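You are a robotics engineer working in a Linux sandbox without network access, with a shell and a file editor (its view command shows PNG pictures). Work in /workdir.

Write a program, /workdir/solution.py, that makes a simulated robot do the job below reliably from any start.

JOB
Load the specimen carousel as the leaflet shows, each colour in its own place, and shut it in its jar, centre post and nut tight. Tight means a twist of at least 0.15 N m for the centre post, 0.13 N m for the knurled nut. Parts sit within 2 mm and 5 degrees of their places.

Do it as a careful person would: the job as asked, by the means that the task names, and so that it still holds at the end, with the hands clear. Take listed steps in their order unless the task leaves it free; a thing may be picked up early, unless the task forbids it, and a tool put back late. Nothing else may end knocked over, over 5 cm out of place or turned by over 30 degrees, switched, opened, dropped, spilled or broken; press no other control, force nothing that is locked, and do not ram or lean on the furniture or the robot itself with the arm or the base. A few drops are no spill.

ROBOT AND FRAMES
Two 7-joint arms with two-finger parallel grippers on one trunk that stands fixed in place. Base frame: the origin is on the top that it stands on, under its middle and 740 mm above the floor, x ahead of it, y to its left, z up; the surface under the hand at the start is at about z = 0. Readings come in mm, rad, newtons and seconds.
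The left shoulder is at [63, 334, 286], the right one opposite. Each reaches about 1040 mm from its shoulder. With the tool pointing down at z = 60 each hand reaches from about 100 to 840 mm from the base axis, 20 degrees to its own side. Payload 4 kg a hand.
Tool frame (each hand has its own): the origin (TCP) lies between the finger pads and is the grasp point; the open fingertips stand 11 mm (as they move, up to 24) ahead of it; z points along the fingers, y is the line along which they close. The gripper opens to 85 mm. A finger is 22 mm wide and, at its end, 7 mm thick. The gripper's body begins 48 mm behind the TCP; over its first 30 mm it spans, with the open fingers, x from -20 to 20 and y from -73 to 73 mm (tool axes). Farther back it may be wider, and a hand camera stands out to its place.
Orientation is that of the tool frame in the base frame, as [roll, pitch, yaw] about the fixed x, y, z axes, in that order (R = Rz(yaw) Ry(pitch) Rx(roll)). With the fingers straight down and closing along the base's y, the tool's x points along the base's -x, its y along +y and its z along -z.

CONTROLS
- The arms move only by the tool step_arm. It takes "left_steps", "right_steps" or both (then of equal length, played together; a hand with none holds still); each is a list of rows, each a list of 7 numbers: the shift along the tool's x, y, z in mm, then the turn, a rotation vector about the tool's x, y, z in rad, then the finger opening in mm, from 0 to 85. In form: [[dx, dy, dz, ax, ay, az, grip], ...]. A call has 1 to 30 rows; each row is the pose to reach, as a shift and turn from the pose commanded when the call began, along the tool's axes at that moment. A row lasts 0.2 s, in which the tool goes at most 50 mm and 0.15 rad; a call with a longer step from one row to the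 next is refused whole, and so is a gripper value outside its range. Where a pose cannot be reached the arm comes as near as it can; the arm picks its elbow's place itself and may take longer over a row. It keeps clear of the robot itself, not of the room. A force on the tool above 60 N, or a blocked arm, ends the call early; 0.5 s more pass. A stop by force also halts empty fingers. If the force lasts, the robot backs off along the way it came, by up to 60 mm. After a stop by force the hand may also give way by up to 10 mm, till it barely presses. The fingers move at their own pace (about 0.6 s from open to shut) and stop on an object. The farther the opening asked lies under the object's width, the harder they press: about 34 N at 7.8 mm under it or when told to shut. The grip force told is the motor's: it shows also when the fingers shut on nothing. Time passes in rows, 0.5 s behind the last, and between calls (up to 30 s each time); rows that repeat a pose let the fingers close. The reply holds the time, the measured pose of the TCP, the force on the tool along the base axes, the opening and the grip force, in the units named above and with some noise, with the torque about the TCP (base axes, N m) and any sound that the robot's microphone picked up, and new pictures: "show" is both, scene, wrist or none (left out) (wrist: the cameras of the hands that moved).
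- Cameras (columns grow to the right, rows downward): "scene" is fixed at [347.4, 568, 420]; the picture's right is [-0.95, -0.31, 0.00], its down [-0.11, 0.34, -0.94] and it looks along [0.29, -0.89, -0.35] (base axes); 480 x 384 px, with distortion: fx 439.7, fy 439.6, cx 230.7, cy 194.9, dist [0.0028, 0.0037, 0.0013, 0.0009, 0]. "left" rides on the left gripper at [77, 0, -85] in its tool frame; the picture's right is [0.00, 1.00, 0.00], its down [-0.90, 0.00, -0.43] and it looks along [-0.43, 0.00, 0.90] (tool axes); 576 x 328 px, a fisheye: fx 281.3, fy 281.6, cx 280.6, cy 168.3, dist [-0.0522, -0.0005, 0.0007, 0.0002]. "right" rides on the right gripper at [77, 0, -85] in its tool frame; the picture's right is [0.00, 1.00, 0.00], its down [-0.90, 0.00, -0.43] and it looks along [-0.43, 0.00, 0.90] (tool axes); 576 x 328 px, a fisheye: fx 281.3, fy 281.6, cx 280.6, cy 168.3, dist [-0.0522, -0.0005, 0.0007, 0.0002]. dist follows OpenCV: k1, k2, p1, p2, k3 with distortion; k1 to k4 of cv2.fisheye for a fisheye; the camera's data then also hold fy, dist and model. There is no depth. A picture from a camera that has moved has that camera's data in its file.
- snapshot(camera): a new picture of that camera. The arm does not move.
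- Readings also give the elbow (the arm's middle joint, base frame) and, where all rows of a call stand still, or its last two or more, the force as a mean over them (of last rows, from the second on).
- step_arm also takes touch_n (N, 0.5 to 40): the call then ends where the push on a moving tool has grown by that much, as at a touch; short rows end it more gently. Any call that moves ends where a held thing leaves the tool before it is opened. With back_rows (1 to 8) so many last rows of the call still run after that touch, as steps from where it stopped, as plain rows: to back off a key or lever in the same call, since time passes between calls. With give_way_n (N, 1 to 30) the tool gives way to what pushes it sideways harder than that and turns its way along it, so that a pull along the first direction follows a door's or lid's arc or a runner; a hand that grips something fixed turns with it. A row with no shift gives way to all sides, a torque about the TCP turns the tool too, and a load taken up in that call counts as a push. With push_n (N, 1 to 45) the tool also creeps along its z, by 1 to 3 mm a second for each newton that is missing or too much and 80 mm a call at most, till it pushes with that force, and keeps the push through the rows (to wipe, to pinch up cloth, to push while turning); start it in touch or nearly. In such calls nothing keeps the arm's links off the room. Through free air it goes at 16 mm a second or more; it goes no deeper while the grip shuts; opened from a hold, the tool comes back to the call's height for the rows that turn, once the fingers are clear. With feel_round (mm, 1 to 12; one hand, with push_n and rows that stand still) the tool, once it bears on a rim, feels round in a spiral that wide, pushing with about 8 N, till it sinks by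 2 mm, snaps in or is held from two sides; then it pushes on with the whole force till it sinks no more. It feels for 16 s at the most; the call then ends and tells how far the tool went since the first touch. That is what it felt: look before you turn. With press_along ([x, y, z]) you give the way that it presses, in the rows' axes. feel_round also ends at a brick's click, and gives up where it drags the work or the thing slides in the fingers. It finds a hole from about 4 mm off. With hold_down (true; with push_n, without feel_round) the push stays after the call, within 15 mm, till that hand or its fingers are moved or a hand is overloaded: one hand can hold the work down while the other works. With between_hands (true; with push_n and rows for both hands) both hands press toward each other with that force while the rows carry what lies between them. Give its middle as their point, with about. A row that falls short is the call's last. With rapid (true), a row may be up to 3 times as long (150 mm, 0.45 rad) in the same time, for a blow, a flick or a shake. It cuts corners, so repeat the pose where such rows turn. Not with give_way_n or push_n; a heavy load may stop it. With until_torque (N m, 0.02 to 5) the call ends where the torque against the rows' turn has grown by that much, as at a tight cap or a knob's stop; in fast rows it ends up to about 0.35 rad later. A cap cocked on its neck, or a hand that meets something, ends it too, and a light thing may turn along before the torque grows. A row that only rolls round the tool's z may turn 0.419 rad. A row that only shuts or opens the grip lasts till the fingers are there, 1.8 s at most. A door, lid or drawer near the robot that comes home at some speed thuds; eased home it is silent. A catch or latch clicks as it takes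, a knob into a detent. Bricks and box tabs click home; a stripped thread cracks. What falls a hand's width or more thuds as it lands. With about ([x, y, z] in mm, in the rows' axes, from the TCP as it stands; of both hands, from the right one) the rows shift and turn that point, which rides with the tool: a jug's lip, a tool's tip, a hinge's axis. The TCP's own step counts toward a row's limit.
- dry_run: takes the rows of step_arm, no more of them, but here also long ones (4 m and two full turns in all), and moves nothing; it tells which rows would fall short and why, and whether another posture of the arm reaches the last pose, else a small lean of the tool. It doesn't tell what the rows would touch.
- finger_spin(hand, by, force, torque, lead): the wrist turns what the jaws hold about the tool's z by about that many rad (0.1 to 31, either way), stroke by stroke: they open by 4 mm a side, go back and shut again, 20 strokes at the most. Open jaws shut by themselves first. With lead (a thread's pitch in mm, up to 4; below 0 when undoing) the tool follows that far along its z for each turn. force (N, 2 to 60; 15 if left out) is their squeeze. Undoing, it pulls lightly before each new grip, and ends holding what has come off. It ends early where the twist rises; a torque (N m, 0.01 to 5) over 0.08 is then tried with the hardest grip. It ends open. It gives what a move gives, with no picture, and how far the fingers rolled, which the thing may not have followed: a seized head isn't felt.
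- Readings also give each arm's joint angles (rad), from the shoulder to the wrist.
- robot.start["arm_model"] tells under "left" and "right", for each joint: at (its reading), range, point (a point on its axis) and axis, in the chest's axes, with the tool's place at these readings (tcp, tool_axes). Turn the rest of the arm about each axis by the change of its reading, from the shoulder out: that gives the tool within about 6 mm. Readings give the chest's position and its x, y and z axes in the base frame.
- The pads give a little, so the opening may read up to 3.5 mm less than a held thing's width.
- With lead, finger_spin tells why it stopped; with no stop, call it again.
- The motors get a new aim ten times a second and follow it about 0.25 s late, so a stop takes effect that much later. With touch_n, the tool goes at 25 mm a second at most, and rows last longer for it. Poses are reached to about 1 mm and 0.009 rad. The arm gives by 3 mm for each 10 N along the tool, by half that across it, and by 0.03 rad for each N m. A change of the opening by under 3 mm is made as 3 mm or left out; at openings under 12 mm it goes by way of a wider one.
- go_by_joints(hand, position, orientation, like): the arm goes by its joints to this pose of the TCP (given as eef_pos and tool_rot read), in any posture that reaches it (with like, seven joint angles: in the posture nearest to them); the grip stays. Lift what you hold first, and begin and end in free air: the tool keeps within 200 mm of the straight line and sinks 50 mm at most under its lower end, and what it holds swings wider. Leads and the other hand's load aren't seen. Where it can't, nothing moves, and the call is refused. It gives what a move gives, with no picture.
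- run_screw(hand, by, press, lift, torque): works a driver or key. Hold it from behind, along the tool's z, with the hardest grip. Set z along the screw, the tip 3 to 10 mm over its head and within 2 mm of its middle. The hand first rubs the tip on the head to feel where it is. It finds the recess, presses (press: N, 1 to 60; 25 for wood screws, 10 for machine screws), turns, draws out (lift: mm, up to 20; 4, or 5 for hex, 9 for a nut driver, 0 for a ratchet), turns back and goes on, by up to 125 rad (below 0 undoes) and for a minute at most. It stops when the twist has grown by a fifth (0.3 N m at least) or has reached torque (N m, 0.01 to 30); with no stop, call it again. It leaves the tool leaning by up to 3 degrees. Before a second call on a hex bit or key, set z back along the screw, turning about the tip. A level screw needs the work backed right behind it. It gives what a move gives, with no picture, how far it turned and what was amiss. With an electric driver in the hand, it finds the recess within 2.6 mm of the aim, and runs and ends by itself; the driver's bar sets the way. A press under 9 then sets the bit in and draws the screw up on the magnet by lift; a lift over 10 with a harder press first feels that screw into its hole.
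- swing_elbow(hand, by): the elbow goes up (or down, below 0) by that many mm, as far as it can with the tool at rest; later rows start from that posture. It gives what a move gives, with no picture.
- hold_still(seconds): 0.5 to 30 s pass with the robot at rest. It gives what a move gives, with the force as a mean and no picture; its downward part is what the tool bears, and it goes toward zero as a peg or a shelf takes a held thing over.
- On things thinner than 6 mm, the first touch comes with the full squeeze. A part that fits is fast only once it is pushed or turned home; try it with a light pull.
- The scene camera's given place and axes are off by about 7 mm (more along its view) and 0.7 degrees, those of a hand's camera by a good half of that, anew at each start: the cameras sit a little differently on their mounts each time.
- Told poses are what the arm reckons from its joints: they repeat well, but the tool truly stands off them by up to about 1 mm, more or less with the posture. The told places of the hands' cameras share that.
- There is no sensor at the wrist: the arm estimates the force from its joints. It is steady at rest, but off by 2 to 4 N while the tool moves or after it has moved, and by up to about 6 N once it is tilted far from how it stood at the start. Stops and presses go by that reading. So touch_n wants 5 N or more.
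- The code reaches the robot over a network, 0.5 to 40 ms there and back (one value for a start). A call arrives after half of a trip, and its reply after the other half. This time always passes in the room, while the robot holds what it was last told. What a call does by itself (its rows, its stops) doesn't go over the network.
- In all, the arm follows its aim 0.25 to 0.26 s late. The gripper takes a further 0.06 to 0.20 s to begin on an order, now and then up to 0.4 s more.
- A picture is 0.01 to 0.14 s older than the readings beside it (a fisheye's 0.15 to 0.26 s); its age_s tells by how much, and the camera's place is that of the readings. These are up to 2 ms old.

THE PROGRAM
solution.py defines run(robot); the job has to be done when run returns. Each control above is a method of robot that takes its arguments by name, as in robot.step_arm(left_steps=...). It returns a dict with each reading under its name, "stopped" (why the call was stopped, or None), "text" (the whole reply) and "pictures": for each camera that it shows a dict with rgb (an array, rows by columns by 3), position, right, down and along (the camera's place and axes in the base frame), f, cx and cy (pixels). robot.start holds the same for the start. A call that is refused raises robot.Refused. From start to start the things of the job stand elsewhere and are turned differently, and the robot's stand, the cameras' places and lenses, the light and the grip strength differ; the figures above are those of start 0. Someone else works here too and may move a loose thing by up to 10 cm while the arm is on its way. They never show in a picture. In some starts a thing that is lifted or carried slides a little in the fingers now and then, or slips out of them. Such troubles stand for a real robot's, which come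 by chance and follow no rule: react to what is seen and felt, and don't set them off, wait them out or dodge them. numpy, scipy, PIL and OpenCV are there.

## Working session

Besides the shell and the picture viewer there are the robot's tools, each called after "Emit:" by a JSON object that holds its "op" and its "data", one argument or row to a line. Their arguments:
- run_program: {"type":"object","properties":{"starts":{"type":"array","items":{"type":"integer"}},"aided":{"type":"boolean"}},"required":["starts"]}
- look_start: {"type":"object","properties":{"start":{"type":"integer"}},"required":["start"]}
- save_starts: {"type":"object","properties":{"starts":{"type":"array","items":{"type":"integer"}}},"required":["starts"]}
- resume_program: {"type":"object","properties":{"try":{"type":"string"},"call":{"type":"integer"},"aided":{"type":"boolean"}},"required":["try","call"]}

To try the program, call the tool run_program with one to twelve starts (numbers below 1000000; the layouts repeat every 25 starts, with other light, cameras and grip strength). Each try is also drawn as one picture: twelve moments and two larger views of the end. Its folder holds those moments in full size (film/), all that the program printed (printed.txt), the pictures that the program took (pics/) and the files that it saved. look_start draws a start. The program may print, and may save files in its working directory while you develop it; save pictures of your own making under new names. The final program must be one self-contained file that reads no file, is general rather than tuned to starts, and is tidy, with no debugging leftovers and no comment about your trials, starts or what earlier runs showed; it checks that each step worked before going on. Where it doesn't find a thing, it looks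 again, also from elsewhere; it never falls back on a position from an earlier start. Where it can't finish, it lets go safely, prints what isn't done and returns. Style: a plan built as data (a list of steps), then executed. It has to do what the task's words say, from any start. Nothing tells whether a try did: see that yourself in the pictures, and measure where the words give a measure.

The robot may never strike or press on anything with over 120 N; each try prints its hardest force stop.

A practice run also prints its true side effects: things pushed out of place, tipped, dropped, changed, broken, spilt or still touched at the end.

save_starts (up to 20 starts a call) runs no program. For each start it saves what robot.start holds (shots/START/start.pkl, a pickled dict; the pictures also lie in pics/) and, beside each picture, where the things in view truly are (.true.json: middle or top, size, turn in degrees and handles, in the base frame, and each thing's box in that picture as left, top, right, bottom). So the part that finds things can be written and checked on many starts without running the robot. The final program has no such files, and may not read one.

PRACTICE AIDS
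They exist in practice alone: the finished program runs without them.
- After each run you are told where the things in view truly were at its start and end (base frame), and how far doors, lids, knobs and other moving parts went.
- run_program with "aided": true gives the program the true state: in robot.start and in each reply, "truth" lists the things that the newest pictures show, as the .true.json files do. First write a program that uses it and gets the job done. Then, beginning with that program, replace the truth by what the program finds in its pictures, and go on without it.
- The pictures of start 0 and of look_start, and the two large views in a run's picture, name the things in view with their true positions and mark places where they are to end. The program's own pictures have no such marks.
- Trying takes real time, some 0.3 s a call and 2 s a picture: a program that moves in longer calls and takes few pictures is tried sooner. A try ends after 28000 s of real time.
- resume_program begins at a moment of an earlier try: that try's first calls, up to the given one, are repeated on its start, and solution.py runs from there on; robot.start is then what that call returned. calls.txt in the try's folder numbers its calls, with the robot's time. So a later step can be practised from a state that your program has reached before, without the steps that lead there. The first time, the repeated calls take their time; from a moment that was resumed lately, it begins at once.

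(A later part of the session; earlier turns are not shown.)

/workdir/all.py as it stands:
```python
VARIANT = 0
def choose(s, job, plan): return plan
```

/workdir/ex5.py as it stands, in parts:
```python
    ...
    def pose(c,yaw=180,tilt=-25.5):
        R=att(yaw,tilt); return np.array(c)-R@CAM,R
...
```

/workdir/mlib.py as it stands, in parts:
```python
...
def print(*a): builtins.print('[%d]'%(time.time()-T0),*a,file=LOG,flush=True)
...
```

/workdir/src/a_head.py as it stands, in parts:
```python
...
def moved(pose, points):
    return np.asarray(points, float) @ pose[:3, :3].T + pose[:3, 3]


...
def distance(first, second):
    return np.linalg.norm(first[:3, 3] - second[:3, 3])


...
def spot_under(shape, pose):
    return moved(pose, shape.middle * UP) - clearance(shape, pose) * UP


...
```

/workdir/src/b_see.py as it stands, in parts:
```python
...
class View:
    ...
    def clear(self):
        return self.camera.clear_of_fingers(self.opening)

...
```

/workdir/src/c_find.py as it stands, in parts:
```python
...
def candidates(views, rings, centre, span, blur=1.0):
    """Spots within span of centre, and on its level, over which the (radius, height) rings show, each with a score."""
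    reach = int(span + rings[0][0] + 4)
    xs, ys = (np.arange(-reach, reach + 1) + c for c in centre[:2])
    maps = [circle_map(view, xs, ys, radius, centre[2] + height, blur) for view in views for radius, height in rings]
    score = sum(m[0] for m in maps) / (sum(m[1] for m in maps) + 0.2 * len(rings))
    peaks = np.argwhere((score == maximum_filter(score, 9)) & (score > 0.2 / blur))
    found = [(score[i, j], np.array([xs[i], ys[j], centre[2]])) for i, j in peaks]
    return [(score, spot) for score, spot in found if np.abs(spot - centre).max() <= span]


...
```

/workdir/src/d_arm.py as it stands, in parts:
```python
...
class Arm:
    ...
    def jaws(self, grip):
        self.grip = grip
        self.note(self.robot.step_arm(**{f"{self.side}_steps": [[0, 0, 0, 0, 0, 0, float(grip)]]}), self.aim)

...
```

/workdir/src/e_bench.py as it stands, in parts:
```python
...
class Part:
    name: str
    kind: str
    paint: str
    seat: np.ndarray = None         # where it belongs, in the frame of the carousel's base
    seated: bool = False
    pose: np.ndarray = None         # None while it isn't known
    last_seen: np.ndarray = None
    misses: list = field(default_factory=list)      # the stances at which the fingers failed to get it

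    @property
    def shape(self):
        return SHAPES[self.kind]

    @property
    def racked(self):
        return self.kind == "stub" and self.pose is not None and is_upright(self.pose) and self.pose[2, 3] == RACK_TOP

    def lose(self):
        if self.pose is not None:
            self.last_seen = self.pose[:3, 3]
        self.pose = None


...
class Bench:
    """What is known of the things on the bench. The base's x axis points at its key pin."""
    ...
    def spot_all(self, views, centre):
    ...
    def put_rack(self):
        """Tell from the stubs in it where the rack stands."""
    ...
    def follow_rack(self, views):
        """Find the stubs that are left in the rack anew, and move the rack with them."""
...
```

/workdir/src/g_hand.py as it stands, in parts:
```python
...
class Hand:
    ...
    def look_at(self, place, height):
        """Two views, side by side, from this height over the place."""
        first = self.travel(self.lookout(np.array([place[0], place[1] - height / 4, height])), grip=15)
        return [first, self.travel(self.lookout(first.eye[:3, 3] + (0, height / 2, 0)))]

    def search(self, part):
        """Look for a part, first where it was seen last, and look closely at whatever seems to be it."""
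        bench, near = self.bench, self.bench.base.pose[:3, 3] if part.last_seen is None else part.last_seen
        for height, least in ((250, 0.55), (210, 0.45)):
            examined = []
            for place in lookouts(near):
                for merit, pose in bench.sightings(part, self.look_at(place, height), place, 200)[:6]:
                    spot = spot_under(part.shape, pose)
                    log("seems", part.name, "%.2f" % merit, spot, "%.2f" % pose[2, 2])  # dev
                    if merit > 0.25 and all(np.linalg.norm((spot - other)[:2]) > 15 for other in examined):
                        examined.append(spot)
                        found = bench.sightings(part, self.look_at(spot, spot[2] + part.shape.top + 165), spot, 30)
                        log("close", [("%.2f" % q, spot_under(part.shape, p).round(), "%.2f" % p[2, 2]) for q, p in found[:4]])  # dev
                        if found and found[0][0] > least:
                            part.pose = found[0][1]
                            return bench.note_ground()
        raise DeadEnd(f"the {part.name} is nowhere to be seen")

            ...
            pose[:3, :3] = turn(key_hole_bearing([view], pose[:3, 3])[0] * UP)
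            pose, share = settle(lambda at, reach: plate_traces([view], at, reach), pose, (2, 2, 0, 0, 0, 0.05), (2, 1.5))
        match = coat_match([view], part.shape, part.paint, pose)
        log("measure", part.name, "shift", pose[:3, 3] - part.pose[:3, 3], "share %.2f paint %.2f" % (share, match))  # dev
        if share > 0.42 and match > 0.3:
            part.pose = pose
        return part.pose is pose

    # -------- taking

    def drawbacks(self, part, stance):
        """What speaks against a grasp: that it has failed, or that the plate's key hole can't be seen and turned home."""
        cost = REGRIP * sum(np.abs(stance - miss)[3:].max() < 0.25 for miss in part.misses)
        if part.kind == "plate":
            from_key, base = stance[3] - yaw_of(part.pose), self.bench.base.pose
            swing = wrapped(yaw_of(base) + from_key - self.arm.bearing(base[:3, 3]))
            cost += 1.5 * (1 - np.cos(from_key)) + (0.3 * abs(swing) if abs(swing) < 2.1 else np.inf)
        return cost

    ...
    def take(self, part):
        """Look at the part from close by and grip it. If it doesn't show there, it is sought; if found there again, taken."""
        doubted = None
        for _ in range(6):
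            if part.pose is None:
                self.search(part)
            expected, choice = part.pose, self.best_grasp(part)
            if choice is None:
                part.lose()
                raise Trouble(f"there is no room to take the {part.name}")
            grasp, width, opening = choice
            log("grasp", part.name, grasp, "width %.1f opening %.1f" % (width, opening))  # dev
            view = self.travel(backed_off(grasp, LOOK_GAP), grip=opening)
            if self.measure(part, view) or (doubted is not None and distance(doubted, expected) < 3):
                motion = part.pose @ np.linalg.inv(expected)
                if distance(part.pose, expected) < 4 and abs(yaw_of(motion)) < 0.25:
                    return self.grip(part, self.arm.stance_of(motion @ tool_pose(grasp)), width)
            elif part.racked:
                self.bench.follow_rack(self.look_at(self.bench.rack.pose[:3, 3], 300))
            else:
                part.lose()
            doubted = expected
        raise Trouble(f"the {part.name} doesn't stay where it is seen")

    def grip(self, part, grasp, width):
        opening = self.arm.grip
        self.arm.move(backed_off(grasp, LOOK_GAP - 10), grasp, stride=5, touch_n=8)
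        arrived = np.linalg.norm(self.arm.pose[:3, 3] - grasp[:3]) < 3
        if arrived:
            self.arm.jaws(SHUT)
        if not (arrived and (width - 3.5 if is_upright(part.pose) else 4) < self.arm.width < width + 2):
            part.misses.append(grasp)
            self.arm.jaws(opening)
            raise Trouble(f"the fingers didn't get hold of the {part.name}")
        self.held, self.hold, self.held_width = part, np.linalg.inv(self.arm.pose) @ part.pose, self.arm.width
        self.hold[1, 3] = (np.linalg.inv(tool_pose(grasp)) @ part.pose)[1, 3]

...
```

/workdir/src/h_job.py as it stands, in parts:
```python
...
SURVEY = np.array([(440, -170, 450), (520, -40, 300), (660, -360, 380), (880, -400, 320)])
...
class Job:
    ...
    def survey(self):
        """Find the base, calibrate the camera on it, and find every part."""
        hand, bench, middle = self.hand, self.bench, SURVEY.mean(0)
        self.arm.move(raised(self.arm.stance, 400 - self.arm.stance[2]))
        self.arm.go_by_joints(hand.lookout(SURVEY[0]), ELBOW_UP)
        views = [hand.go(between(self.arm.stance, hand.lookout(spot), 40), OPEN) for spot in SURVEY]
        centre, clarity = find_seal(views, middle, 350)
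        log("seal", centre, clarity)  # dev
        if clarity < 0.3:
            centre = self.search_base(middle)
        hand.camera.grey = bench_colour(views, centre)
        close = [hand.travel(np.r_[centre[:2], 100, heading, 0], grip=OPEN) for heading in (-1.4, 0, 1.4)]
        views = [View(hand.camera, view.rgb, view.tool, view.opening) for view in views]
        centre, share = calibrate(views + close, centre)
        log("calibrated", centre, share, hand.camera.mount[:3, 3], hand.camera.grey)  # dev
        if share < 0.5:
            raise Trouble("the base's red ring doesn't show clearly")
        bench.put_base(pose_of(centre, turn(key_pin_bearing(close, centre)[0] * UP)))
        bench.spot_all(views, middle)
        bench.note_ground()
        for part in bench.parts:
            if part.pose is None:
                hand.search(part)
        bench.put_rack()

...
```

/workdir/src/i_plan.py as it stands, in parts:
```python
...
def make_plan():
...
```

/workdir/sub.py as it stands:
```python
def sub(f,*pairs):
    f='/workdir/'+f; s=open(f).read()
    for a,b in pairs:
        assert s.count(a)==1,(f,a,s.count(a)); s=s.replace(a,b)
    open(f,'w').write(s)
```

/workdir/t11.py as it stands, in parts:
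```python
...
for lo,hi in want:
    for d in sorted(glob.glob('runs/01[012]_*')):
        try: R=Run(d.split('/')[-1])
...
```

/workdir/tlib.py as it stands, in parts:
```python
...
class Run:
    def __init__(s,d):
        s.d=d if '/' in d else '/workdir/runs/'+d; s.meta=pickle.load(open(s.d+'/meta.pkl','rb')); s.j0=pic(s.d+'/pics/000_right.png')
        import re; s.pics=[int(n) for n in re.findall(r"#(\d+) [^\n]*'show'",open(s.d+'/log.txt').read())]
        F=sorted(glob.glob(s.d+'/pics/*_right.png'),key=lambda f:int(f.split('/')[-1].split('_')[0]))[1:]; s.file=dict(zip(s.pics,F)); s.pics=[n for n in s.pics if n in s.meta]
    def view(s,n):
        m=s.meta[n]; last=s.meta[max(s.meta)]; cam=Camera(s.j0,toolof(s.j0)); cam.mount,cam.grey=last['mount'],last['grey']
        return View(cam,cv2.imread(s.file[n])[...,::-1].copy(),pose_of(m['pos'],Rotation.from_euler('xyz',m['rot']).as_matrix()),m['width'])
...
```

View /workdir/v/m1.png

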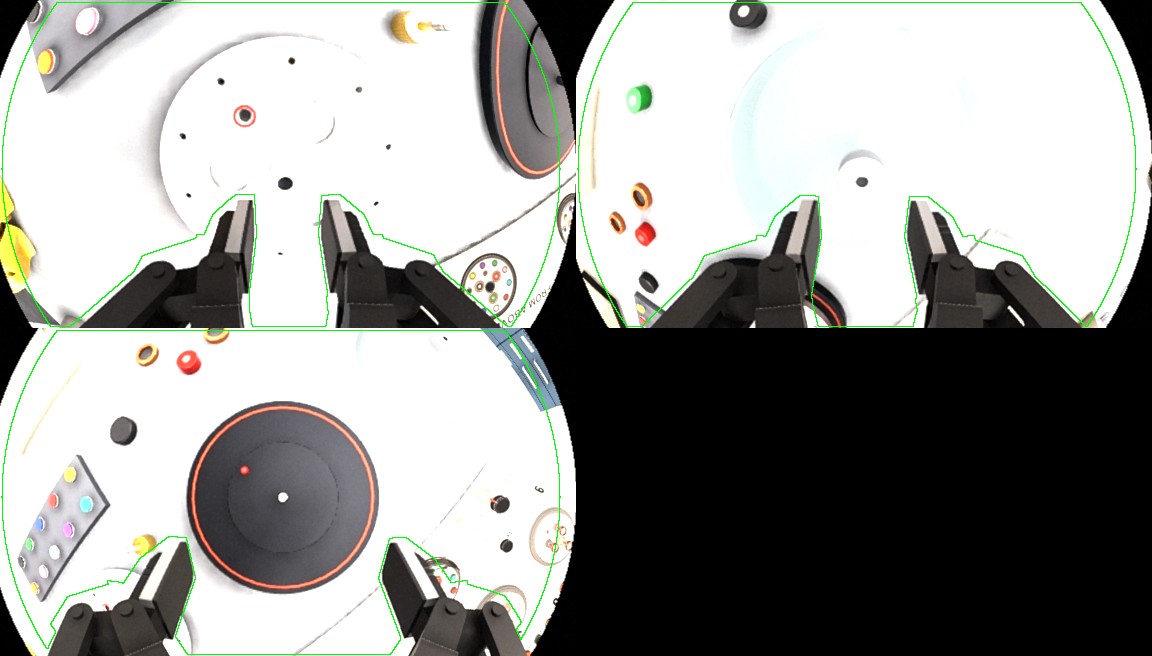

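```bash
cd /workdir; python3 - <<'EOF'
from sub import sub
sub('src/c_find.py',("""    peaks = np.argwhere((score == maximum_filter(score, 9)) & (score > 0.2 / blur))
""","""    in_sight = np.max([m[1] for m in maps], axis=0) > 0.7
    peaks = np.argwhere((score == maximum_filter(score, 9)) & (score > 0.2 / blur) & in_sight)
"""))
sub('src/g_hand.py',("""        for height, least in ((250, 0.55), (210, 0.45)):
            examined = []
""","""        for height, least, examined in ((250, 0.55, [spot for _, spot in part.misses[1:]]), (210, 0.45, [])):
"""),
("np.abs(stance - miss)[3:].max() < 0.25 for miss in part.misses)","np.abs(stance - miss)[3:].max() < 0.25 for miss, _ in part.misses)"),
("""            elif part.racked:
                self.bench.follow_rack(self.look_at(self.bench.rack.pose[:3, 3], 300))
            else:
                part.lose()
            doubted = expected
""","""            else:
                self.doubt(part)
            doubted = expected
"""),
("""            part.misses.append(grasp)
            self.arm.jaws(opening)
""","""            part.misses.append((grasp, spot_under(part.shape, part.pose)))
            self.arm.jaws(opening)
            self.doubt(part)
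"""),
("""    # -------- taking
""","""    def doubt(self, part):
        \"\"\"Stop relying on where the part was; if that was in the rack, the rack may have been moved.\"\"\"
        if part.racked:
            self.bench.follow_rack(self.look_at(self.bench.rack.pose[:3, 3], 300))
        else:
            part.lose()

    # -------- taking
"""))
sub('src/e_bench.py',("# the stances at which the fingers failed to get it","# where the fingers failed to get it: (stance, spot)"))
EOF
./build.sh all.py
cat > t12.py <<'EOF'
from tlib import *
import sys,re
M={}
def log(*a):
    if a[0]=='spot': M[a[1]]=float(a[2])
for d in sorted(glob.glob('runs/01[012]_*'))[int(sys.argv[1])::2]:
    R=Run(d.split('/')[-1]); txt=open(d+'/log.txt').read(); k=int(re.findall(r'#(\d+) ',txt[:txt.rindex('calibrated')])[-1]); P=[n for n in R.pics if n<=k][-7:]
    V=[R.view(n) for n in P[:4]]; m=R.meta[min(n for n in R.meta if n>k and R.meta[n]['parts']['lid'][2] is not None)]
    parts=[st.arguments[0] for st in make_plan() if st.arguments]; B=Bench(parts); B.base.pose=m['base']; M.clear(); t0=time.time(); B.spot_all(V,SURVEY.mean(0))
    try: B.put_rack(); r=''
    except Trouble: r='RACK'
    out=[]
    for p in parts:
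        olds=[x[2] for n,x in m['parts'].items() if x[:2]==(p.kind,p.paint) and x[2] is not None]
        if p.pose is None: out.append('MISSING '+p.name)
        elif not olds or min(distance(p.pose,o) for o in olds)>3: out.append('DIFF %s %s'%(p.name,p.pose[:3,3].round()))
    low=sorted((v,n) for n,v in M.items())
    print(d[5:],r,out,'low stub',[x for x in low if 'stub' in x[1]][:2],'other',[x for x in low if 'stub' not in x[1]][:2],'%.0fs'%(time.time()-t0),flush=True)
EOF
(python3 t12.py 0 > /tmp/o1.txt 2>&1 & python3 t12.py 1 > /tmp/o2.txt 2>&1; wait); sort /tmp/o1.txt /tmp/o2.txt | sed "s/ stub'/'/g; s/'//g"
```

```text
1676 solution.py
010_start213  [] low stub [] other [] 12s
010_start214  [] low stub [] other [] 13s
010_start215  [] low stub [] other [] 12s
010_start216  [] low stub [] other [] 12s
010_start217  [] low stub [] other [] 13s
010_start218  [] low stub [] other [] 13s
010_start219  [] low stub [] other [] 13s
010_start220  [] low stub [] other [] 12s
010_start221  [] low stub [] other [] 13s
010_start222  [] low stub [] other [] 12s
010_start223  [] low stub [] other [] 12s
010_start224  [DIFF white stub [473. -73.  12.]] low stub [] other [] 12s
011_start0  [] low stub [] other [] 12s
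011_start220  [] low stub [] other [] 13s
011_start301  [DIFF black stub [442.  66.  12.]] low stub [] other [] 13s
011_start302  [] low stub [] other [] 13s
011_start303  [DIFF white stub [478. -61.  12.]] low stub [] other [] 12s
011_start304  [] low stub [] other [] 12s
011_start305  [] low stub [] other [] 12s
011_start306  [DIFF white stub [467. -52.  12.], DIFF knurled nut [ 510. -573.    0.]] low stub [] other [] 12s
011_start307  [] low stub [] other [] 12s
011_start308  [DIFF white stub [460. -63.  12.]] low stub [] other [] 12s
011_start309  [] low stub [] other [] 12s
011_start326  [] low stub [] other [] 12s
012_start13  [] low stub [] other [] 13s
012_start14  [] low stub [] other [] 13s
012_start15  [] low stub [] other [] 13s
012_start16  [] low stub [] other [] 13s
012_start17  [] low stub [] other [] 13s
012_start18  [] low stub [] other [] 13s
012_start19  [] low stub [] other [] 14s
012_start20  [] low stub [] other [] 14s
rack (459.0863037109375, -27.76457977294922) (49.67137908935547, 193.98660278320312) 25.371074676513672
rack (460.9891357421875, -28.81310272216797) (49.21534729003906, 193.66168212890625) 25.011089324951172
rack (479.6392517089844, -49.96868896484375) (48.85467529296875, 193.63711547851562) 33.17292022705078
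rack (481.93731689453125, -32.45332336425781) (48.78600311279297, 193.77113342285156) 51.911277770996094
rack (482.4970397949219, -22.80565643310547) (49.19007873535156, 194.55899047851562) 42.8778076171875
rack (482.6462097167969, -22.010040283203125) (48.867408752441406, 194.37026977539062) 43.126976013183594
rack (491.0368347167969, -56.87816619873047) (49.185890197753906, 193.8385009765625) 41.68842315673828
rack (495.74884033203125, -44.764503479003906) (48.72214889526367, 194.0054473876953) 42.03230285644531
rack (500.5388488769531, -56.22462463378906) (48.885467529296875, 193.4652099609375) 38.582244873046875
rack (501.3240661621094, -12.905563354492188) (49.289833068847656, 194.45684814453125) 51.19847106933594
rack (501.66131591796875, -12.877357482910156) (48.636653900146484, 193.677978515625) 51.14167785644531
rack (501.68719482421875, -51.0777587890625) (49.53418731689453, 194.09527587890625) 41.9556770324707
rack (502.0923767089844, -44.23316192626953) (49.009395599365234, 194.98431396484375) 37.06203842163086
rack (502.8251647949219, -44.41871643066406) (48.73624801635742, 194.71084594726562) 37.07793045043945
rack (509.31494140625, -34.76741027832031) (48.869659423828125, 194.38153076171875) 56.44903564453125
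rack (511.6834411621094, -65.85956573486328) (49.105838775634766, 193.75738525390625) 42.46046829223633
rack (512.58056640625, -66.05473327636719) (48.950531005859375, 194.2283935546875) 42.096927642822266
rack (512.8753051757812, -48.88067626953125) (49.0634880065918, 193.50831604003906) 49.69407272338867
rack (513.0089721679688, -47.95446014404297) (49.001075744628906, 193.48818969726562) 49.76362991333008
rack (520.5947875976562, -24.691024780273438) (49.44105529785156, 193.6439208984375) 49.77785110473633
rack (522.2603759765625, -58.870697021484375) (49.107139587402344, 193.877685546875) 40.81875991821289
rack (525.6029052734375, -22.322769165039062) (48.87101364135742, 194.23631286621094) 42.24526596069336
rack (526.279296875, -21.955101013183594) (49.5206184387207, 193.7138671875) 42.24112319946289
rack (527.4000244140625, -42.24382781982422) (49.03938293457031, 193.41188049316406) 45.39790344238281
rack (531.7191772460938, -48.88658142089844) (49.13063049316406, 194.65707397460938) 35.16615295410156
rack (535.8143310546875, -48.269737243652344) (49.156192779541016, 193.67543029785156) 43.25916290283203
rack (543.69140625, -46.29932403564453) (49.78280258178711, 193.40234375) 41.2791862487793
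rack (547.9212036132812, -60.23194885253906) (49.025596618652344, 193.5513458251953) 52.27578353881836
rack (548.2300415039062, -59.805397033691406) (49.42156982421875, 193.70263671875) 52.036216735839844
rack (558.2612915039062, -52.32805633544922) (50.361324310302734, 193.6480255126953) 43.90019989013672
rack (559.0602416992188, -53.74781799316406) (49.386417388916016, 193.21994018554688) 43.72003173828125
rack (559.2900390625, -53.96855163574219) (48.79070281982422, 193.81016540527344) 43.963043212890625
spot black mount 0.70 [ 934. -457.    0.]
spot black mount 0.73 [ 885. -496.    0.]
spot black mount 0.77 [ 869. -482.    0.]
spot black mount 0.78 [ 862. -552.    0.]
spot black mount 0.79 [ 865. -479.    0.]
spot black mount 0.80 [ 894. -446.    0.]
spot black mount 0.81 [ 866. -502.    0.]
spot black mount 0.83 [ 858. -447.    0.]
spot black mount 0.85 [ 918. -399.    0.]
spot black mount 0.86 [ 893. -448.    0.]
spot black mount 0.86 [ 925. -392.    0.]
spot black mount 0.88 [ 908. -410.    0.]
spot black mount 0.88 [ 912. -422.    0.]
spot black mount 0.89 [ 903. -429.    0.]
spot black mount 0.89 [ 918. -398.    0.]
spot black mount 0.90 [ 856. -454.    0.]
spot black mount 0.90 [ 912. -423.    0.]
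spot black mount 0.91 [ 782. -344.    0.]
spot black mount 0.91 [ 881. -457.    0.]
spot black mount 0.91 [ 893. -448.    0.]
spot black mount 0.91 [ 927. -390.    0.]
spot black mount 0.92 [ 868. -483.    0.]
spot black mount 0.92 [ 901. -430.    0.]
spot black mount 0.93 [ 873. -459.    0.]
spot black mount 0.94 [ 882. -515.    0.]
spot black mount 0.95 [ 848. -391.    0.]
spot black mount 0.95 [ 873. -459.    0.]
spot black mount 0.95 [ 882. -516.    0.]
spot black mount 0.96 [ 862. -552.    0.]
spot black mount 0.96 [ 907. -402.    0.]
spot black mount 0.97 [ 866. -503.    0.]
spot black mount 0.97 [ 875. -403.    0.]
spot black mounts collar 0.89 [ 786. -301.    0.]
spot black mounts collar 0.90 [ 880. -377.    0.]
spot black mounts collar 0.92 [ 794. -303.    0.]
spot black mounts collar 0.93 [ 932. -401.    0.]
spot black mounts collar 0.94 [ 752. -256.    0.]
spot black mounts collar 0.96 [ 761. -301.    0.]
spot black mounts collar 0.96 [ 924. -429.    0.]
spot black mounts collar 0.96 [ 931. -479.    0.]
spot black mounts collar 0.97 [ 764. -293.    0.]
spot black mounts collar 0.97 [ 818. -320.    0.]
spot black mounts collar 0.97 [ 857. -365.    0.]
spot black mounts collar 0.97 [ 857. -366.    0.]
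spot black mounts collar 0.97 [ 895. -505.    0.]
spot black mounts collar 0.97 [ 922. -479.    0.]
spot black mounts collar 0.98 [ 754. -238.    0.]
spot black mounts collar 0.98 [ 754. -301.    0.]
spot black mounts collar 0.98 [ 758. -278.    0.]
spot black mounts collar 0.98 [ 788. -271.    0.]
spot black mounts collar 0.98 [ 798. -252.    0.]
spot black mounts collar 0.98 [ 818. -320.    0.]
spot black mounts collar 0.98 [ 846. -322.    0.]
spot black mounts collar 0.98 [ 903. -530.    0.]
spot black mounts collar 0.98 [1002. -435.    0.]
spot black mounts collar 0.99 [ 743. -214.    0.]
spot black mounts collar 0.99 [ 754. -238.    0.]
spot black mounts collar 0.99 [ 795. -279.    0.]
spot black mounts collar 0.99 [ 879. -379.    0.]
spot black mounts collar 0.99 [ 904. -409.    0.]
spot black mounts collar 0.99 [ 914. -391.    0.]
spot black mounts collar 0.99 [ 921. -401.    0.]
spot black mounts collar 1.00 [ 787. -271.    0.]
spot black mounts collar 1.00 [ 905. -426.    0.]
spot black stub 0.55 [496.  45.  12.]
spot black stub 0.57 [509.  35.  12.]
spot black stub 0.61 [ 350. -406.   12.]
spot black stub 0.61 [477.  31.  12.]
spot black stub 0.63 [478.  31.  12.]
spot black stub 0.63 [478.  66.  12.]
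spot black stub 0.63 [487.  39.  12.]
spot black stub 0.64 [476.  43.  12.]
spot black stub 0.65 [449.  44.  12.]
spot black stub 0.66 [449.  44.  12.]
spot black stub 0.66 [476.  43.  12.]
spot black stub 0.66 [487.  39.  12.]
spot black stub 0.67 [442.  66.  12.]
spot black stub 0.68 [ 463. -559.   12.]
spot black stub 0.68 [441.  69.  12.]
spot black stub 0.69 [496.  44.  12.]
spot black stub 0.70 [ 475. -571.   12.]
spot black stub 0.70 [464.  22.  12.]
spot black stub 0.71 [434.  66.  12.]
spot black stub 0.71 [441.  67.  12.]
spot black stub 0.71 [441.  67.  12.]
spot black stub 0.71 [447.  44.  12.]
spot black stub 0.71 [459.  34.  12.]
spot black stub 0.71 [459.  35.  12.]
spot black stub 0.72 [421.  47.  12.]
spot black stub 0.72 [447.  44.  12.]
spot black stub 0.73 [421.  47.  12.]
spot black stub 0.73 [434.  66.  12.]
spot black stub 0.73 [440.  69.  12.]
spot black stub 0.73 [443.  67.  12.]
spot black stub 0.73 [464.  48.  12.]
spot black stub 0.73 [499.  43.  12.]
spot black stub 0.75 [455.  33.  12.]
spot black stub 0.75 [455.  38.  12.]
spot black stub 0.75 [455.  38.  12.]
spot black stub 0.75 [463.  48.  12.]
spot black stub 0.75 [510.  33.  12.]
spot black stub 0.76 [455.  32.  12.]
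spot black stub 0.76 [455.  33.  12.]
spot black stub 0.76 [455.  33.  12.]
spot black stub 0.76 [499.  43.  12.]
spot black stub 0.76 [510.  33.  12.]
spot black stub 0.77 [441.  66.  12.]
spot black stub 0.78 [ 334. -394.   12.]
spot black stub 0.78 [443.  68.  12.]
spot black stub 0.78 [479.  66.  12.]
spot black stub 0.79 [434.  65.  12.]
spot black stub 0.79 [445.  32.  12.]
spot black stub 0.79 [479.  66.  12.]
spot black stub 0.80 [486.  18.  12.]
spot black stub 0.80 [487.  19.  12.]
spot black stub 0.81 [ 317. -401.   12.]
spot black stub 0.81 [434.  65.  12.]
spot black stub 0.81 [442.  39.  12.]
spot black stub 0.81 [442.  39.  12.]
spot black stub 0.81 [445.  32.  12.]
spot black stub 0.81 [465.  22.  12.]
spot black stub 0.81 [486.  18.  12.]
spot black stub 0.81 [487.  19.  12.]
spot black stub 0.82 [465.  22.  12.]
spot black stub 0.83 [463.  57.  12.]
spot black stub 0.83 [510.  33.  12.]
spot black stub 0.83 [510.  33.  12.]
spot black stub 0.84 [463.  57.  12.]
spot blue stub 0.71 [509. -40.  12.]
spot blue stub 0.73 [529. -49.  12.]
spot blue stub 0.73 [530. -49.  12.]
spot blue stub 0.74 [509. -41.  12.]
spot blue stub 0.75 [519. -41.  12.]
spot blue stub 0.75 [554. -32.  12.]
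spot blue stub 0.76 [541. -43.  12.]
spot blue stub 0.76 [552. -36.  12.]
spot blue stub 0.76 [576. -36.  12.]
spot blue stub 0.76 [576. -36.  12.]
spot blue stub 0.77 [519. -41.  12.]
spot blue stub 0.77 [541. -43.  12.]
spot blue stub 0.77 [544. -25.  12.]
spot blue stub 0.77 [544. -26.  12.]
spot blue stub 0.77 [552. -36.  12.]
spot blue stub 0.77 [554. -32.  12.]
spot blue stub 0.78 [514. -29.  12.]
spot blue stub 0.78 [531. -50.  12.]
spot blue stub 0.79 [514. -29.  12.]
spot blue stub 0.79 [531. -50.  12.]
spot blue stub 0.79 [562. -31.  12.]
spot blue stub 0.80 [517.   6.  12.]
spot blue stub 0.81 [517.   6.  12.]
spot blue stub 0.82 [483. -19.  12.]
spot blue stub 0.82 [529. -29.  12.]
spot blue stub 0.82 [529. -29.  12.]
spot blue stub 0.82 [562. -31.  12.]
spot blue stub 0.82 [563. -41.  12.]
spot blue stub 0.83 [483. -18.  12.]
spot blue stub 0.83 [500. -36.  12.]
spot blue stub 0.83 [529. -30.  12.]
spot blue stub 0.83 [529. -30.  12.]
spot blue stub 0.83 [544.  -7.  12.]
spot blue stub 0.83 [544.  -7.  12.]
spot blue stub 0.84 [501.  -6.  12.]
spot blue stub 0.84 [501.  -6.  12.]
spot blue stub 0.84 [520. -35.  12.]
spot blue stub 0.84 [520. -35.  12.]
spot blue stub 0.84 [563. -41.  12.]
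spot blue stub 0.85 [481. -18.  12.]
spot blue stub 0.85 [497. -13.  12.]
spot blue stub 0.85 [497. -13.  12.]
spot blue stub 0.85 [500. -36.  12.]
spot blue stub 0.86 [481. -18.  12.]
spot blue stub 0.86 [544.  -6.  12.]
spot blue stub 0.86 [577. -37.  12.]
spot blue stub 0.87 [523. -30.  12.]
spot blue stub 0.87 [523. -30.  12.]
spot blue stub 0.88 [577. -37.  12.]
spot blue stub 0.88 [577. -37.  12.]
spot blue stub 0.88 [577. -37.  12.]
spot blue stub 0.89 [517.   5.  12.]
spot blue stub 0.89 [522. -31.  12.]
spot blue stub 0.89 [522. -31.  12.]
spot blue stub 0.89 [563. -41.  12.]
spot blue stub 0.90 [501.  -7.  12.]
spot blue stub 0.90 [501.  -7.  12.]
spot blue stub 0.90 [563. -41.  12.]
spot blue stub 0.91 [517.   5.  12.]
spot blue stub 0.91 [536.  -7.  12.]
spot blue stub 0.91 [536.  -7.  12.]
spot blue stub 0.92 [523. -15.  12.]
spot blue stub 0.92 [523. -15.  12.]
spot blue stub 0.93 [544.  -6.  12.]
spot centre post 0.82 [ 745. -333.    0.]
spot centre post 0.85 [ 690. -299.    0.]
spot centre post 0.86 [ 518. -234.    0.]
spot centre post 0.87 [ 710. -208.    0.]
spot centre post 0.88 [ 577. -178.    0.]
spot centre post 0.88 [ 683. -228.    0.]
spot centre post 0.89 [ 750. -307.    0.]
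spot centre post 0.90 [ 517. -233.    0.]
spot centre post 0.90 [ 601. -244.    0.]
spot centre post 0.90 [ 690. -298.    0.]
spot centre post 0.90 [ 722. -346.    0.]
spot centre post 0.90 [ 727. -294.    0.]
spot centre post 0.90 [ 734. -281.    0.]
spot centre post 0.90 [ 745. -334.    0.]
spot centre post 0.91 [ 656. -243.    0.]
spot centre post 0.91 [ 682. -229.    0.]
spot centre post 0.91 [ 693. -294.    0.]
spot centre post 0.91 [ 695. -267.    0.]
spot centre post 0.91 [ 727. -294.    0.]
spot centre post 0.92 [ 690. -217.    0.]
spot centre post 0.92 [ 692. -226.    0.]
spot centre post 0.92 [ 693. -226.    0.]
spot centre post 0.92 [ 713. -225.    0.]
spot centre post 0.92 [ 716. -329.    0.]
spot centre post 0.92 [ 736. -321.    0.]
spot centre post 0.92 [ 736. -322.    0.]
spot centre post 0.92 [ 742. -263.    0.]
spot centre post 0.93 [ 691. -216.    0.]
spot centre post 0.93 [ 742. -264.    0.]
spot centre post 0.93 [ 742. -265.    0.]
spot centre post 0.95 [ 682. -212.    0.]
spot centre post 0.95 [ 714. -276.    0.]
spot green mount 0.75 [ 802. -316.    0.]
spot green mount 0.78 [ 841. -391.    0.]
spot green mount 0.83 [ 781. -423.    0.]
spot green mount 0.84 [ 828. -426.    0.]
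spot green mount 0.86 [ 814. -475.    0.]
spot green mount 0.86 [ 839. -417.    0.]
spot green mount 0.88 [ 662. -441.    0.]
spot green mount 0.88 [ 810. -400.    0.]
spot green mount 0.88 [ 826. -417.    0.]
spot green mount 0.89 [ 693. -442.    0.]
spot green mount 0.90 [ 793. -418.    0.]
spot green mount 0.90 [ 843. -310.    0.]
spot green mount 0.91 [ 803. -314.    0.]
spot green mount 0.91 [ 826. -425.    0.]
spot green mount 0.91 [ 839. -419.    0.]
spot green mount 0.91 [ 852. -365.    0.]
spot green mount 0.92 [ 692. -411.    0.]
spot green mount 0.92 [ 767. -290.    0.]
spot green mount 0.92 [ 809. -400.    0.]
spot green mount 0.93 [ 736. -391.    0.]
spot green mount 0.93 [ 781. -422.    0.]
spot green mount 0.93 [ 843. -399.    0.]
spot green mount 0.93 [ 844. -398.    0.]
spot green mount 0.94 [ 826. -424.    0.]
spot green mount 0.94 [ 852. -367.    0.]
spot green mount 0.95 [ 800. -406.    0.]
< truncated lines 316-650 >
....76 [ 552. -100.   12.]
spot purple stub 0.76 [498. -76.  12.]
spot purple stub 0.76 [498. -76.  12.]
spot purple stub 0.76 [505. -81.  12.]
spot purple stub 0.76 [524. -62.  12.]
spot purple stub 0.76 [540. -75.  12.]
spot purple stub 0.77 [ 536. -112.   12.]
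spot purple stub 0.77 [ 536. -112.   12.]
spot purple stub 0.77 [ 572. -109.   12.]
spot purple stub 0.77 [557. -99.  12.]
spot purple stub 0.78 [ 540. -103.   12.]
spot purple stub 0.78 [ 572. -109.   12.]
spot purple stub 0.78 [460. -83.  12.]
spot purple stub 0.78 [460. -83.  12.]
spot purple stub 0.78 [540. -75.  12.]
spot purple stub 0.78 [557. -99.  12.]
spot purple stub 0.79 [ 526. -118.   12.]
spot purple stub 0.79 [ 574. -104.   12.]
spot purple stub 0.79 [ 575. -104.   12.]
spot purple stub 0.79 [499. -75.  12.]
spot purple stub 0.80 [ 486. -104.   12.]
spot purple stub 0.80 [ 505. -109.   12.]
spot purple stub 0.80 [ 506. -109.   12.]
spot purple stub 0.80 [ 512. -109.   12.]
spot purple stub 0.80 [ 526. -118.   12.]
spot purple stub 0.80 [499. -75.  12.]
spot purple stub 0.81 [ 486. -104.   12.]
spot purple stub 0.81 [ 512. -109.   12.]
spot purple stub 0.81 [534. -98.  12.]
spot purple stub 0.81 [534. -98.  12.]
spot purple stub 0.81 [542. -75.  12.]
spot purple stub 0.81 [542. -75.  12.]
spot purple stub 0.82 [ 527. -119.   12.]
spot purple stub 0.82 [ 527. -119.   12.]
spot purple stub 0.82 [ 571. -109.   12.]
spot purple stub 0.82 [ 571. -109.   12.]
spot purple stub 0.82 [541. -74.  12.]
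spot purple stub 0.83 [ 575. -106.   12.]
spot purple stub 0.83 [ 575. -106.   12.]
spot purple stub 0.83 [458. -82.  12.]
spot purple stub 0.83 [534. -99.  12.]
spot purple stub 0.83 [541. -74.  12.]
spot purple stub 0.84 [458. -82.  12.]
spot purple stub 0.84 [536. -82.  12.]
spot purple stub 0.85 [512. -98.  12.]
spot purple stub 0.85 [513. -98.  12.]
spot purple stub 0.85 [534. -98.  12.]
spot purple stub 0.85 [536. -82.  12.]
spot purple stub 0.86 [ 575. -106.   12.]
spot purple stub 0.86 [ 575. -106.   12.]
spot purple stub 0.86 [510. -97.  12.]
spot purple stub 0.86 [511. -97.  12.]
spot purple stub 0.86 [513. -98.  12.]
spot purple stub 0.87 [ 517. -104.   12.]
spot purple stub 0.87 [512. -98.  12.]
spot purple stub 0.88 [ 517. -104.   12.]
spot red mount 0.72 [ 807. -408.    0.]
spot red mount 0.74 [ 656. -431.    0.]
spot red mount 0.84 [ 693. -402.    0.]
spot red mount 0.85 [ 752. -351.    0.]
spot red mount 0.86 [ 769. -308.    0.]
spot red mount 0.90 [ 745. -372.    0.]
spot red mount 0.90 [ 752. -350.    0.]
spot red mount 0.91 [ 763. -296.    0.]
spot red mount 0.92 [ 655. -431.    0.]
spot red mount 0.93 [ 692. -403.    0.]
spot red mount 0.93 [ 719. -275.    0.]
spot red mount 0.94 [ 706. -400.    0.]
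spot red mount 0.94 [ 718. -274.    0.]
spot red mount 0.94 [ 745. -376.    0.]
spot red mount 0.95 [ 691. -310.    0.]
spot red mount 0.95 [ 703. -291.    0.]
spot red mount 0.95 [ 741. -339.    0.]
spot red mount 0.95 [ 741. -339.    0.]
spot red mount 0.95 [ 773. -391.    0.]
spot red mount 0.96 [ 703. -290.    0.]
spot red mount 0.96 [ 709. -405.    0.]
spot red mount 0.96 [ 745. -371.    0.]
spot red mount 0.96 [ 783. -398.    0.]
spot red mount 0.97 [ 708. -287.    0.]
spot red mount 0.97 [ 741. -401.    0.]
spot red mount 0.98 [ 707. -287.    0.]
spot red mount 0.98 [ 779. -275.    0.]
spot red mount 0.98 [ 779. -275.    0.]
spot red mount 0.98 [ 780. -251.    0.]
spot red mount 0.98 [ 812. -345.    0.]
spot red mount 0.99 [ 752. -351.    0.]
spot red mount 0.99 [ 791. -347.    0.]
spot red mounts collar 0.79 [ 871. -336.    0.]
spot red mounts collar 0.89 [ 949. -418.    0.]
spot red mounts collar 0.91 [ 749. -242.    0.]
spot red mounts collar 0.91 [ 860. -365.    0.]
spot red mounts collar 0.91 [ 866. -362.    0.]
spot red mounts collar 0.93 [ 861. -364.    0.]
spot red mounts collar 0.93 [ 871. -391.    0.]
spot red mounts collar 0.93 [ 922. -480.    0.]
spot red mounts collar 0.94 [ 697. -370.    0.]
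spot red mounts collar 0.94 [ 862. -365.    0.]
spot red mounts collar 0.94 [ 866. -347.    0.]
spot red mounts collar 0.94 [ 879. -379.    0.]
spot red mounts collar 0.94 [ 920. -342.    0.]
spot red mounts collar 0.94 [ 929. -473.    0.]
spot red mounts collar 0.94 [ 931. -474.    0.]
spot red mounts collar 0.95 [ 742. -212.    0.]
spot red mounts collar 0.96 [ 750. -318.    0.]
spot red mounts collar 0.96 [ 832. -288.    0.]
spot red mounts collar 0.96 [ 832. -289.    0.]
spot red mounts collar 0.96 [ 860. -311.    0.]
spot red mounts collar 0.96 [ 864. -353.    0.]
spot red mounts collar 0.97 [ 785. -301.    0.]
spot red mounts collar 0.97 [ 864. -354.    0.]
spot red mounts collar 0.97 [ 903. -543.    0.]
spot red mounts collar 0.98 [ 761. -302.    0.]
spot red mounts collar 0.98 [ 773. -286.    0.]
spot red mounts collar 0.98 [ 777. -239.    0.]
spot red mounts collar 0.98 [ 787. -269.    0.]
spot red mounts collar 0.98 [ 794. -303.    0.]
spot red mounts collar 0.99 [ 743. -269.    0.]
spot red mounts collar 0.99 [ 798. -251.    0.]
spot red mounts collar 0.99 [ 865. -375.    0.]
spot red stub 0.74 [527. -77.  12.]
spot red stub 0.74 [609. -71.  12.]
spot red stub 0.75 [527. -77.  12.]
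spot red stub 0.75 [576. -43.  12.]
spot red stub 0.75 [587. -67.  12.]
spot red stub 0.75 [587. -67.  12.]
spot red stub 0.75 [609. -71.  12.]
spot red stub 0.76 [542. -77.  12.]
spot red stub 0.76 [546. -65.  12.]
spot red stub 0.76 [576. -43.  12.]
spot red stub 0.76 [593. -67.  12.]
spot red stub 0.77 [546. -65.  12.]
spot red stub 0.77 [554. -24.  12.]
spot red stub 0.77 [593. -68.  12.]
spot red stub 0.78 [533. -42.  12.]
spot red stub 0.78 [535. -43.  12.]
spot red stub 0.78 [535. -43.  12.]
spot red stub 0.78 [542. -77.  12.]
spot red stub 0.78 [579. -75.  12.]
spot red stub 0.79 [533. -42.  12.]
spot red stub 0.79 [554. -24.  12.]
spot red stub 0.79 [579. -75.  12.]
spot red stub 0.80 [503. -62.  12.]
spot red stub 0.80 [503. -62.  12.]
spot red stub 0.80 [572. -80.  12.]
spot red stub 0.80 [572. -80.  12.]
spot red stub 0.80 [579. -60.  12.]
spot red stub 0.81 [579. -60.  12.]
spot red stub 0.82 [534. -41.  12.]
spot red stub 0.82 [562. -85.  12.]
spot red stub 0.82 [563. -86.  12.]
spot red stub 0.82 [563. -86.  12.]
spot red stub 0.83 [534. -41.  12.]
spot red stub 0.83 [562. -85.  12.]
spot red stub 0.83 [573. -38.  12.]
spot red stub 0.84 [551. -69.  12.]
spot red stub 0.84 [551. -69.  12.]
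spot red stub 0.84 [565. -62.  12.]
spot red stub 0.84 [573. -38.  12.]
spot red stub 0.85 [565. -62.  12.]
spot red stub 0.86 [502. -62.  12.]
spot red stub 0.86 [553. -71.  12.]
spot red stub 0.86 [553. -71.  12.]
spot red stub 0.86 [563. -41.  12.]
spot red stub 0.86 [563. -41.  12.]
spot red stub 0.86 [577. -42.  12.]
spot red stub 0.87 [502. -62.  12.]
spot red stub 0.87 [550. -79.  12.]
spot red stub 0.87 [552. -69.  12.]
spot red stub 0.87 [577. -42.  12.]
spot red stub 0.87 [601. -71.  12.]
spot red stub 0.88 [550. -79.  12.]
spot red stub 0.88 [552. -69.  12.]
spot red stub 0.88 [601. -71.  12.]
spot red stub 0.88 [610. -72.  12.]
spot red stub 0.89 [566. -61.  12.]
spot red stub 0.89 [610. -72.  12.]
spot red stub 0.90 [554. -25.  12.]
spot red stub 0.90 [554. -25.  12.]
spot red stub 0.90 [565. -61.  12.]
spot red stub 0.91 [602. -71.  12.]
spot red stub 0.91 [602. -71.  12.]
spot red stub 0.91 [610. -72.  12.]
spot red stub 0.91 [610. -72.  12.]
spot teal stub 0.66 [ 608. -139.   12.]
spot teal stub 0.67 [ 608. -138.   12.]
spot teal stub 0.72 [ 573. -110.   12.]
spot teal stub 0.72 [ 579. -128.   12.]
spot teal stub 0.73 [ 579. -128.   12.]
spot teal stub 0.74 [ 542. -147.   12.]
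spot teal stub 0.74 [ 549. -139.   12.]
spot teal stub 0.74 [ 573. -110.   12.]
spot teal stub 0.74 [ 585. -135.   12.]
spot teal stub 0.74 [ 585. -135.   12.]
spot teal stub 0.75 [ 538. -145.   12.]
spot teal stub 0.75 [ 538. -145.   12.]
spot teal stub 0.75 [ 542. -147.   12.]
spot teal stub 0.75 [ 549. -139.   12.]
spot teal stub 0.77 [ 568. -142.   12.]
spot teal stub 0.78 [ 541. -137.   12.]
spot teal stub 0.78 [ 541. -137.   12.]
spot teal stub 0.78 [ 568. -142.   12.]
spot teal stub 0.78 [562. -93.  12.]
spot teal stub 0.79 [ 560. -155.   12.]
spot teal stub 0.79 [ 567. -148.   12.]
spot teal stub 0.79 [ 567. -148.   12.]
spot teal stub 0.79 [ 573. -110.   12.]
spot teal stub 0.79 [ 589. -135.   12.]
spot teal stub 0.79 [ 589. -135.   12.]
spot teal stub 0.79 [ 610. -138.   12.]
spot teal stub 0.79 [562. -92.  12.]
spot teal stub 0.80 [ 512. -144.   12.]
spot teal stub 0.80 [ 531. -111.   12.]
spot teal stub 0.80 [ 543. -111.   12.]
spot teal stub 0.80 [ 559. -155.   12.]
spot teal stub 0.80 [ 573. -110.   12.]
spot teal stub 0.81 [ 531. -111.   12.]
spot teal stub 0.81 [ 543. -111.   12.]
spot teal stub 0.81 [ 543. -133.   12.]
spot teal stub 0.81 [ 543. -133.   12.]
spot teal stub 0.81 [ 610. -138.   12.]
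spot teal stub 0.82 [ 559. -154.   12.]
spot teal stub 0.82 [ 577. -109.   12.]
spot teal stub 0.82 [ 579. -106.   12.]
spot teal stub 0.82 [ 609. -140.   12.]
spot teal stub 0.82 [ 609. -140.   12.]
spot teal stub 0.82 [562. -93.  12.]
spot teal stub 0.83 [ 512. -144.   12.]
spot teal stub 0.83 [ 542. -137.   12.]
spot teal stub 0.83 [ 559. -154.   12.]
spot teal stub 0.83 [ 579. -106.   12.]
spot teal stub 0.83 [ 610. -138.   12.]
spot teal stub 0.83 [562. -93.  12.]
spot teal stub 0.84 [ 479. -126.   12.]
spot teal stub 0.84 [ 479. -126.   12.]
spot teal stub 0.84 [ 571. -129.   12.]
spot teal stub 0.84 [ 577. -108.   12.]
spot teal stub 0.85 [ 542. -137.   12.]
spot teal stub 0.85 [ 571. -130.   12.]
spot teal stub 0.85 [ 610. -138.   12.]
spot teal stub 0.86 [ 571. -129.   12.]
spot teal stub 0.86 [ 571. -130.   12.]
spot teal stub 0.86 [ 609. -141.   12.]
spot teal stub 0.86 [ 609. -141.   12.]
spot teal stub 0.87 [ 531. -110.   12.]
spot teal stub 0.87 [ 531. -110.   12.]
spot teal stub 0.88 [ 480. -127.   12.]
spot teal stub 0.89 [ 480. -127.   12.]
spot white stub 0.71 [460. -63.  12.]
spot white stub 0.72 [ 211. -686.   12.]
spot white stub 0.72 [509. -38.  12.]
spot white stub 0.73 [439. -39.  12.]
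spot white stub 0.73 [439. -39.  12.]
spot white stub 0.74 [482. -72.  12.]
spot white stub 0.74 [482. -72.  12.]
spot white stub 0.74 [486. -32.  12.]
spot white stub 0.74 [486. -32.  12.]
spot white stub 0.74 [509. -38.  12.]
spot white stub 0.75 [465. -40.  12.]
spot white stub 0.75 [494. -82.  12.]
spot white stub 0.75 [494. -82.  12.]
spot white stub 0.75 [495. -83.  12.]
spot white stub 0.75 [495. -83.  12.]
spot white stub 0.75 [519. -65.  12.]
spot white stub 0.75 [519. -65.  12.]
spot white stub 0.76 [437. -39.  12.]
spot white stub 0.76 [465. -40.  12.]
spot white stub 0.76 [497. -67.  12.]
spot white stub 0.76 [497. -67.  12.]
spot white stub 0.76 [504. -75.  12.]
spot white stub 0.77 [437. -39.  12.]
spot white stub 0.77 [467. -52.  12.]
spot white stub 0.77 [484. -60.  12.]
spot white stub 0.77 [496. -55.  12.]
spot white stub 0.77 [496. -55.  12.]
spot white stub 0.77 [504. -75.  12.]
spot white stub 0.77 [511. -60.  12.]
spot white stub 0.77 [512. -64.  12.]
spot white stub 0.77 [534. -79.  12.]
spot white stub 0.77 [534. -79.  12.]
spot white stub 0.77 [542. -71.  12.]
spot white stub 0.77 [542. -71.  12.]
spot white stub 0.77 [542. -71.  12.]
spot white stub 0.78 [465. -39.  12.]
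spot white stub 0.78 [484. -60.  12.]
spot white stub 0.78 [497. -67.  12.]
spot white stub 0.78 [497. -67.  12.]
spot white stub 0.78 [512. -64.  12.]
spot white stub 0.78 [541. -70.  12.]
spot white stub 0.78 [541. -70.  12.]
spot white stub 0.78 [542. -71.  12.]
spot white stub 0.79 [465. -39.  12.]
spot white stub 0.79 [484. -68.  12.]
spot white stub 0.79 [511. -60.  12.]
spot white stub 0.80 [484. -68.  12.]
spot white stub 0.80 [526. -63.  12.]
spot white stub 0.80 [526. -63.  12.]
spot white stub 0.81 [487. -32.  12.]
spot white stub 0.81 [533. -80.  12.]
spot white stub 0.81 [533. -80.  12.]
spot white stub 0.82 [ 259. -548.   12.]
spot white stub 0.82 [473. -73.  12.]
spot white stub 0.82 [478. -61.  12.]
spot white stub 0.82 [478. -61.  12.]
spot white stub 0.82 [483. -60.  12.]
spot white stub 0.82 [484. -60.  12.]
spot white stub 0.82 [487. -32.  12.]
spot white stub 0.83 [505. -44.  12.]
spot white stub 0.83 [505. -44.  12.]
spot white stub 0.86 [509. -39.  12.]
spot white stub 0.87 [509. -39.  12.]
spot white stub 0.89 [ 256. -590.   12.]
spot yellow stub 0.69 [ 620. -102.   12.]
spot yellow stub 0.69 [ 643. -105.   12.]
spot yellow stub 0.69 [ 643. -105.   12.]
spot yellow stub 0.71 [ 620. -102.   12.]
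spot yellow stub 0.72 [ 604. -116.   12.]
spot yellow stub 0.72 [ 604. -116.   12.]
spot yellow stub 0.73 [ 585. -107.   12.]
spot yellow stub 0.73 [ 585. -107.   12.]
spot yellow stub 0.73 [609. -78.  12.]
spot yellow stub 0.74 [ 581. -107.   12.]
spot yellow stub 0.74 [592. -55.  12.]
spot yellow stub 0.74 [609. -78.  12.]
spot yellow stub 0.75 [ 553. -118.   12.]
spot yellow stub 0.75 [ 553. -118.   12.]
spot yellow stub 0.75 [ 580. -107.   12.]
spot yellow stub 0.75 [ 594. -121.   12.]
spot yellow stub 0.75 [ 594. -121.   12.]
spot yellow stub 0.75 [ 607. -114.   12.]
spot yellow stub 0.75 [ 607. -114.   12.]
spot yellow stub 0.75 [ 640. -100.   12.]
spot yellow stub 0.75 [592. -55.  12.]
spot yellow stub 0.76 [ 523. -105.   12.]
spot yellow stub 0.76 [ 580. -107.   12.]
spot yellow stub 0.76 [ 580. -117.   12.]
spot yellow stub 0.76 [ 581. -107.   12.]
spot yellow stub 0.76 [ 625. -103.   12.]
spot yellow stub 0.76 [ 640. -100.   12.]
spot yellow stub 0.76 [613. -93.  12.]
spot yellow stub 0.77 [ 523. -105.   12.]
spot yellow stub 0.77 [ 579. -100.   12.]
spot yellow stub 0.77 [ 579. -100.   12.]
spot yellow stub 0.77 [ 580. -117.   12.]
spot yellow stub 0.77 [ 596. -122.   12.]
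spot yellow stub 0.77 [ 625. -103.   12.]
spot yellow stub 0.77 [ 644. -107.   12.]
spot yellow stub 0.77 [ 644. -107.   12.]
spot yellow stub 0.77 [613. -93.  12.]
spot yellow stub 0.78 [ 596. -122.   12.]
spot yellow stub 0.78 [566. -77.  12.]
spot yellow stub 0.78 [592. -55.  12.]
spot yellow stub 0.78 [602. -93.  12.]
spot yellow stub 0.78 [609. -78.  12.]
spot yellow stub 0.78 [609. -78.  12.]
spot yellow stub 0.79 [ 639. -100.   12.]
spot yellow stub 0.79 [ 644. -107.   12.]
spot yellow stub 0.79 [567. -77.  12.]
spot yellow stub 0.79 [573. -73.  12.]
spot yellow stub 0.79 [592. -55.  12.]
spot yellow stub 0.80 [ 639. -100.   12.]
spot yellow stub 0.80 [ 644. -107.   12.]
spot yellow stub 0.80 [573. -73.  12.]
spot yellow stub 0.80 [602. -92.  12.]
spot yellow stub 0.80 [602. -93.  12.]
spot yellow stub 0.80 [604. -68.  12.]
spot yellow stub 0.80 [604. -68.  12.]
spot yellow stub 0.81 [ 524. -106.   12.]
spot yellow stub 0.81 [ 524. -106.   12.]
spot yellow stub 0.81 [ 574. -113.   12.]
spot yellow stub 0.81 [602. -92.  12.]
spot yellow stub 0.82 [ 574. -113.   12.]
spot yellow stub 0.82 [566. -77.  12.]
spot yellow stub 0.82 [566. -77.  12.]
spot yellow stub 0.82 [610. -69.  12.]
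spot yellow stub 0.82 [610. -69.  12.]
```

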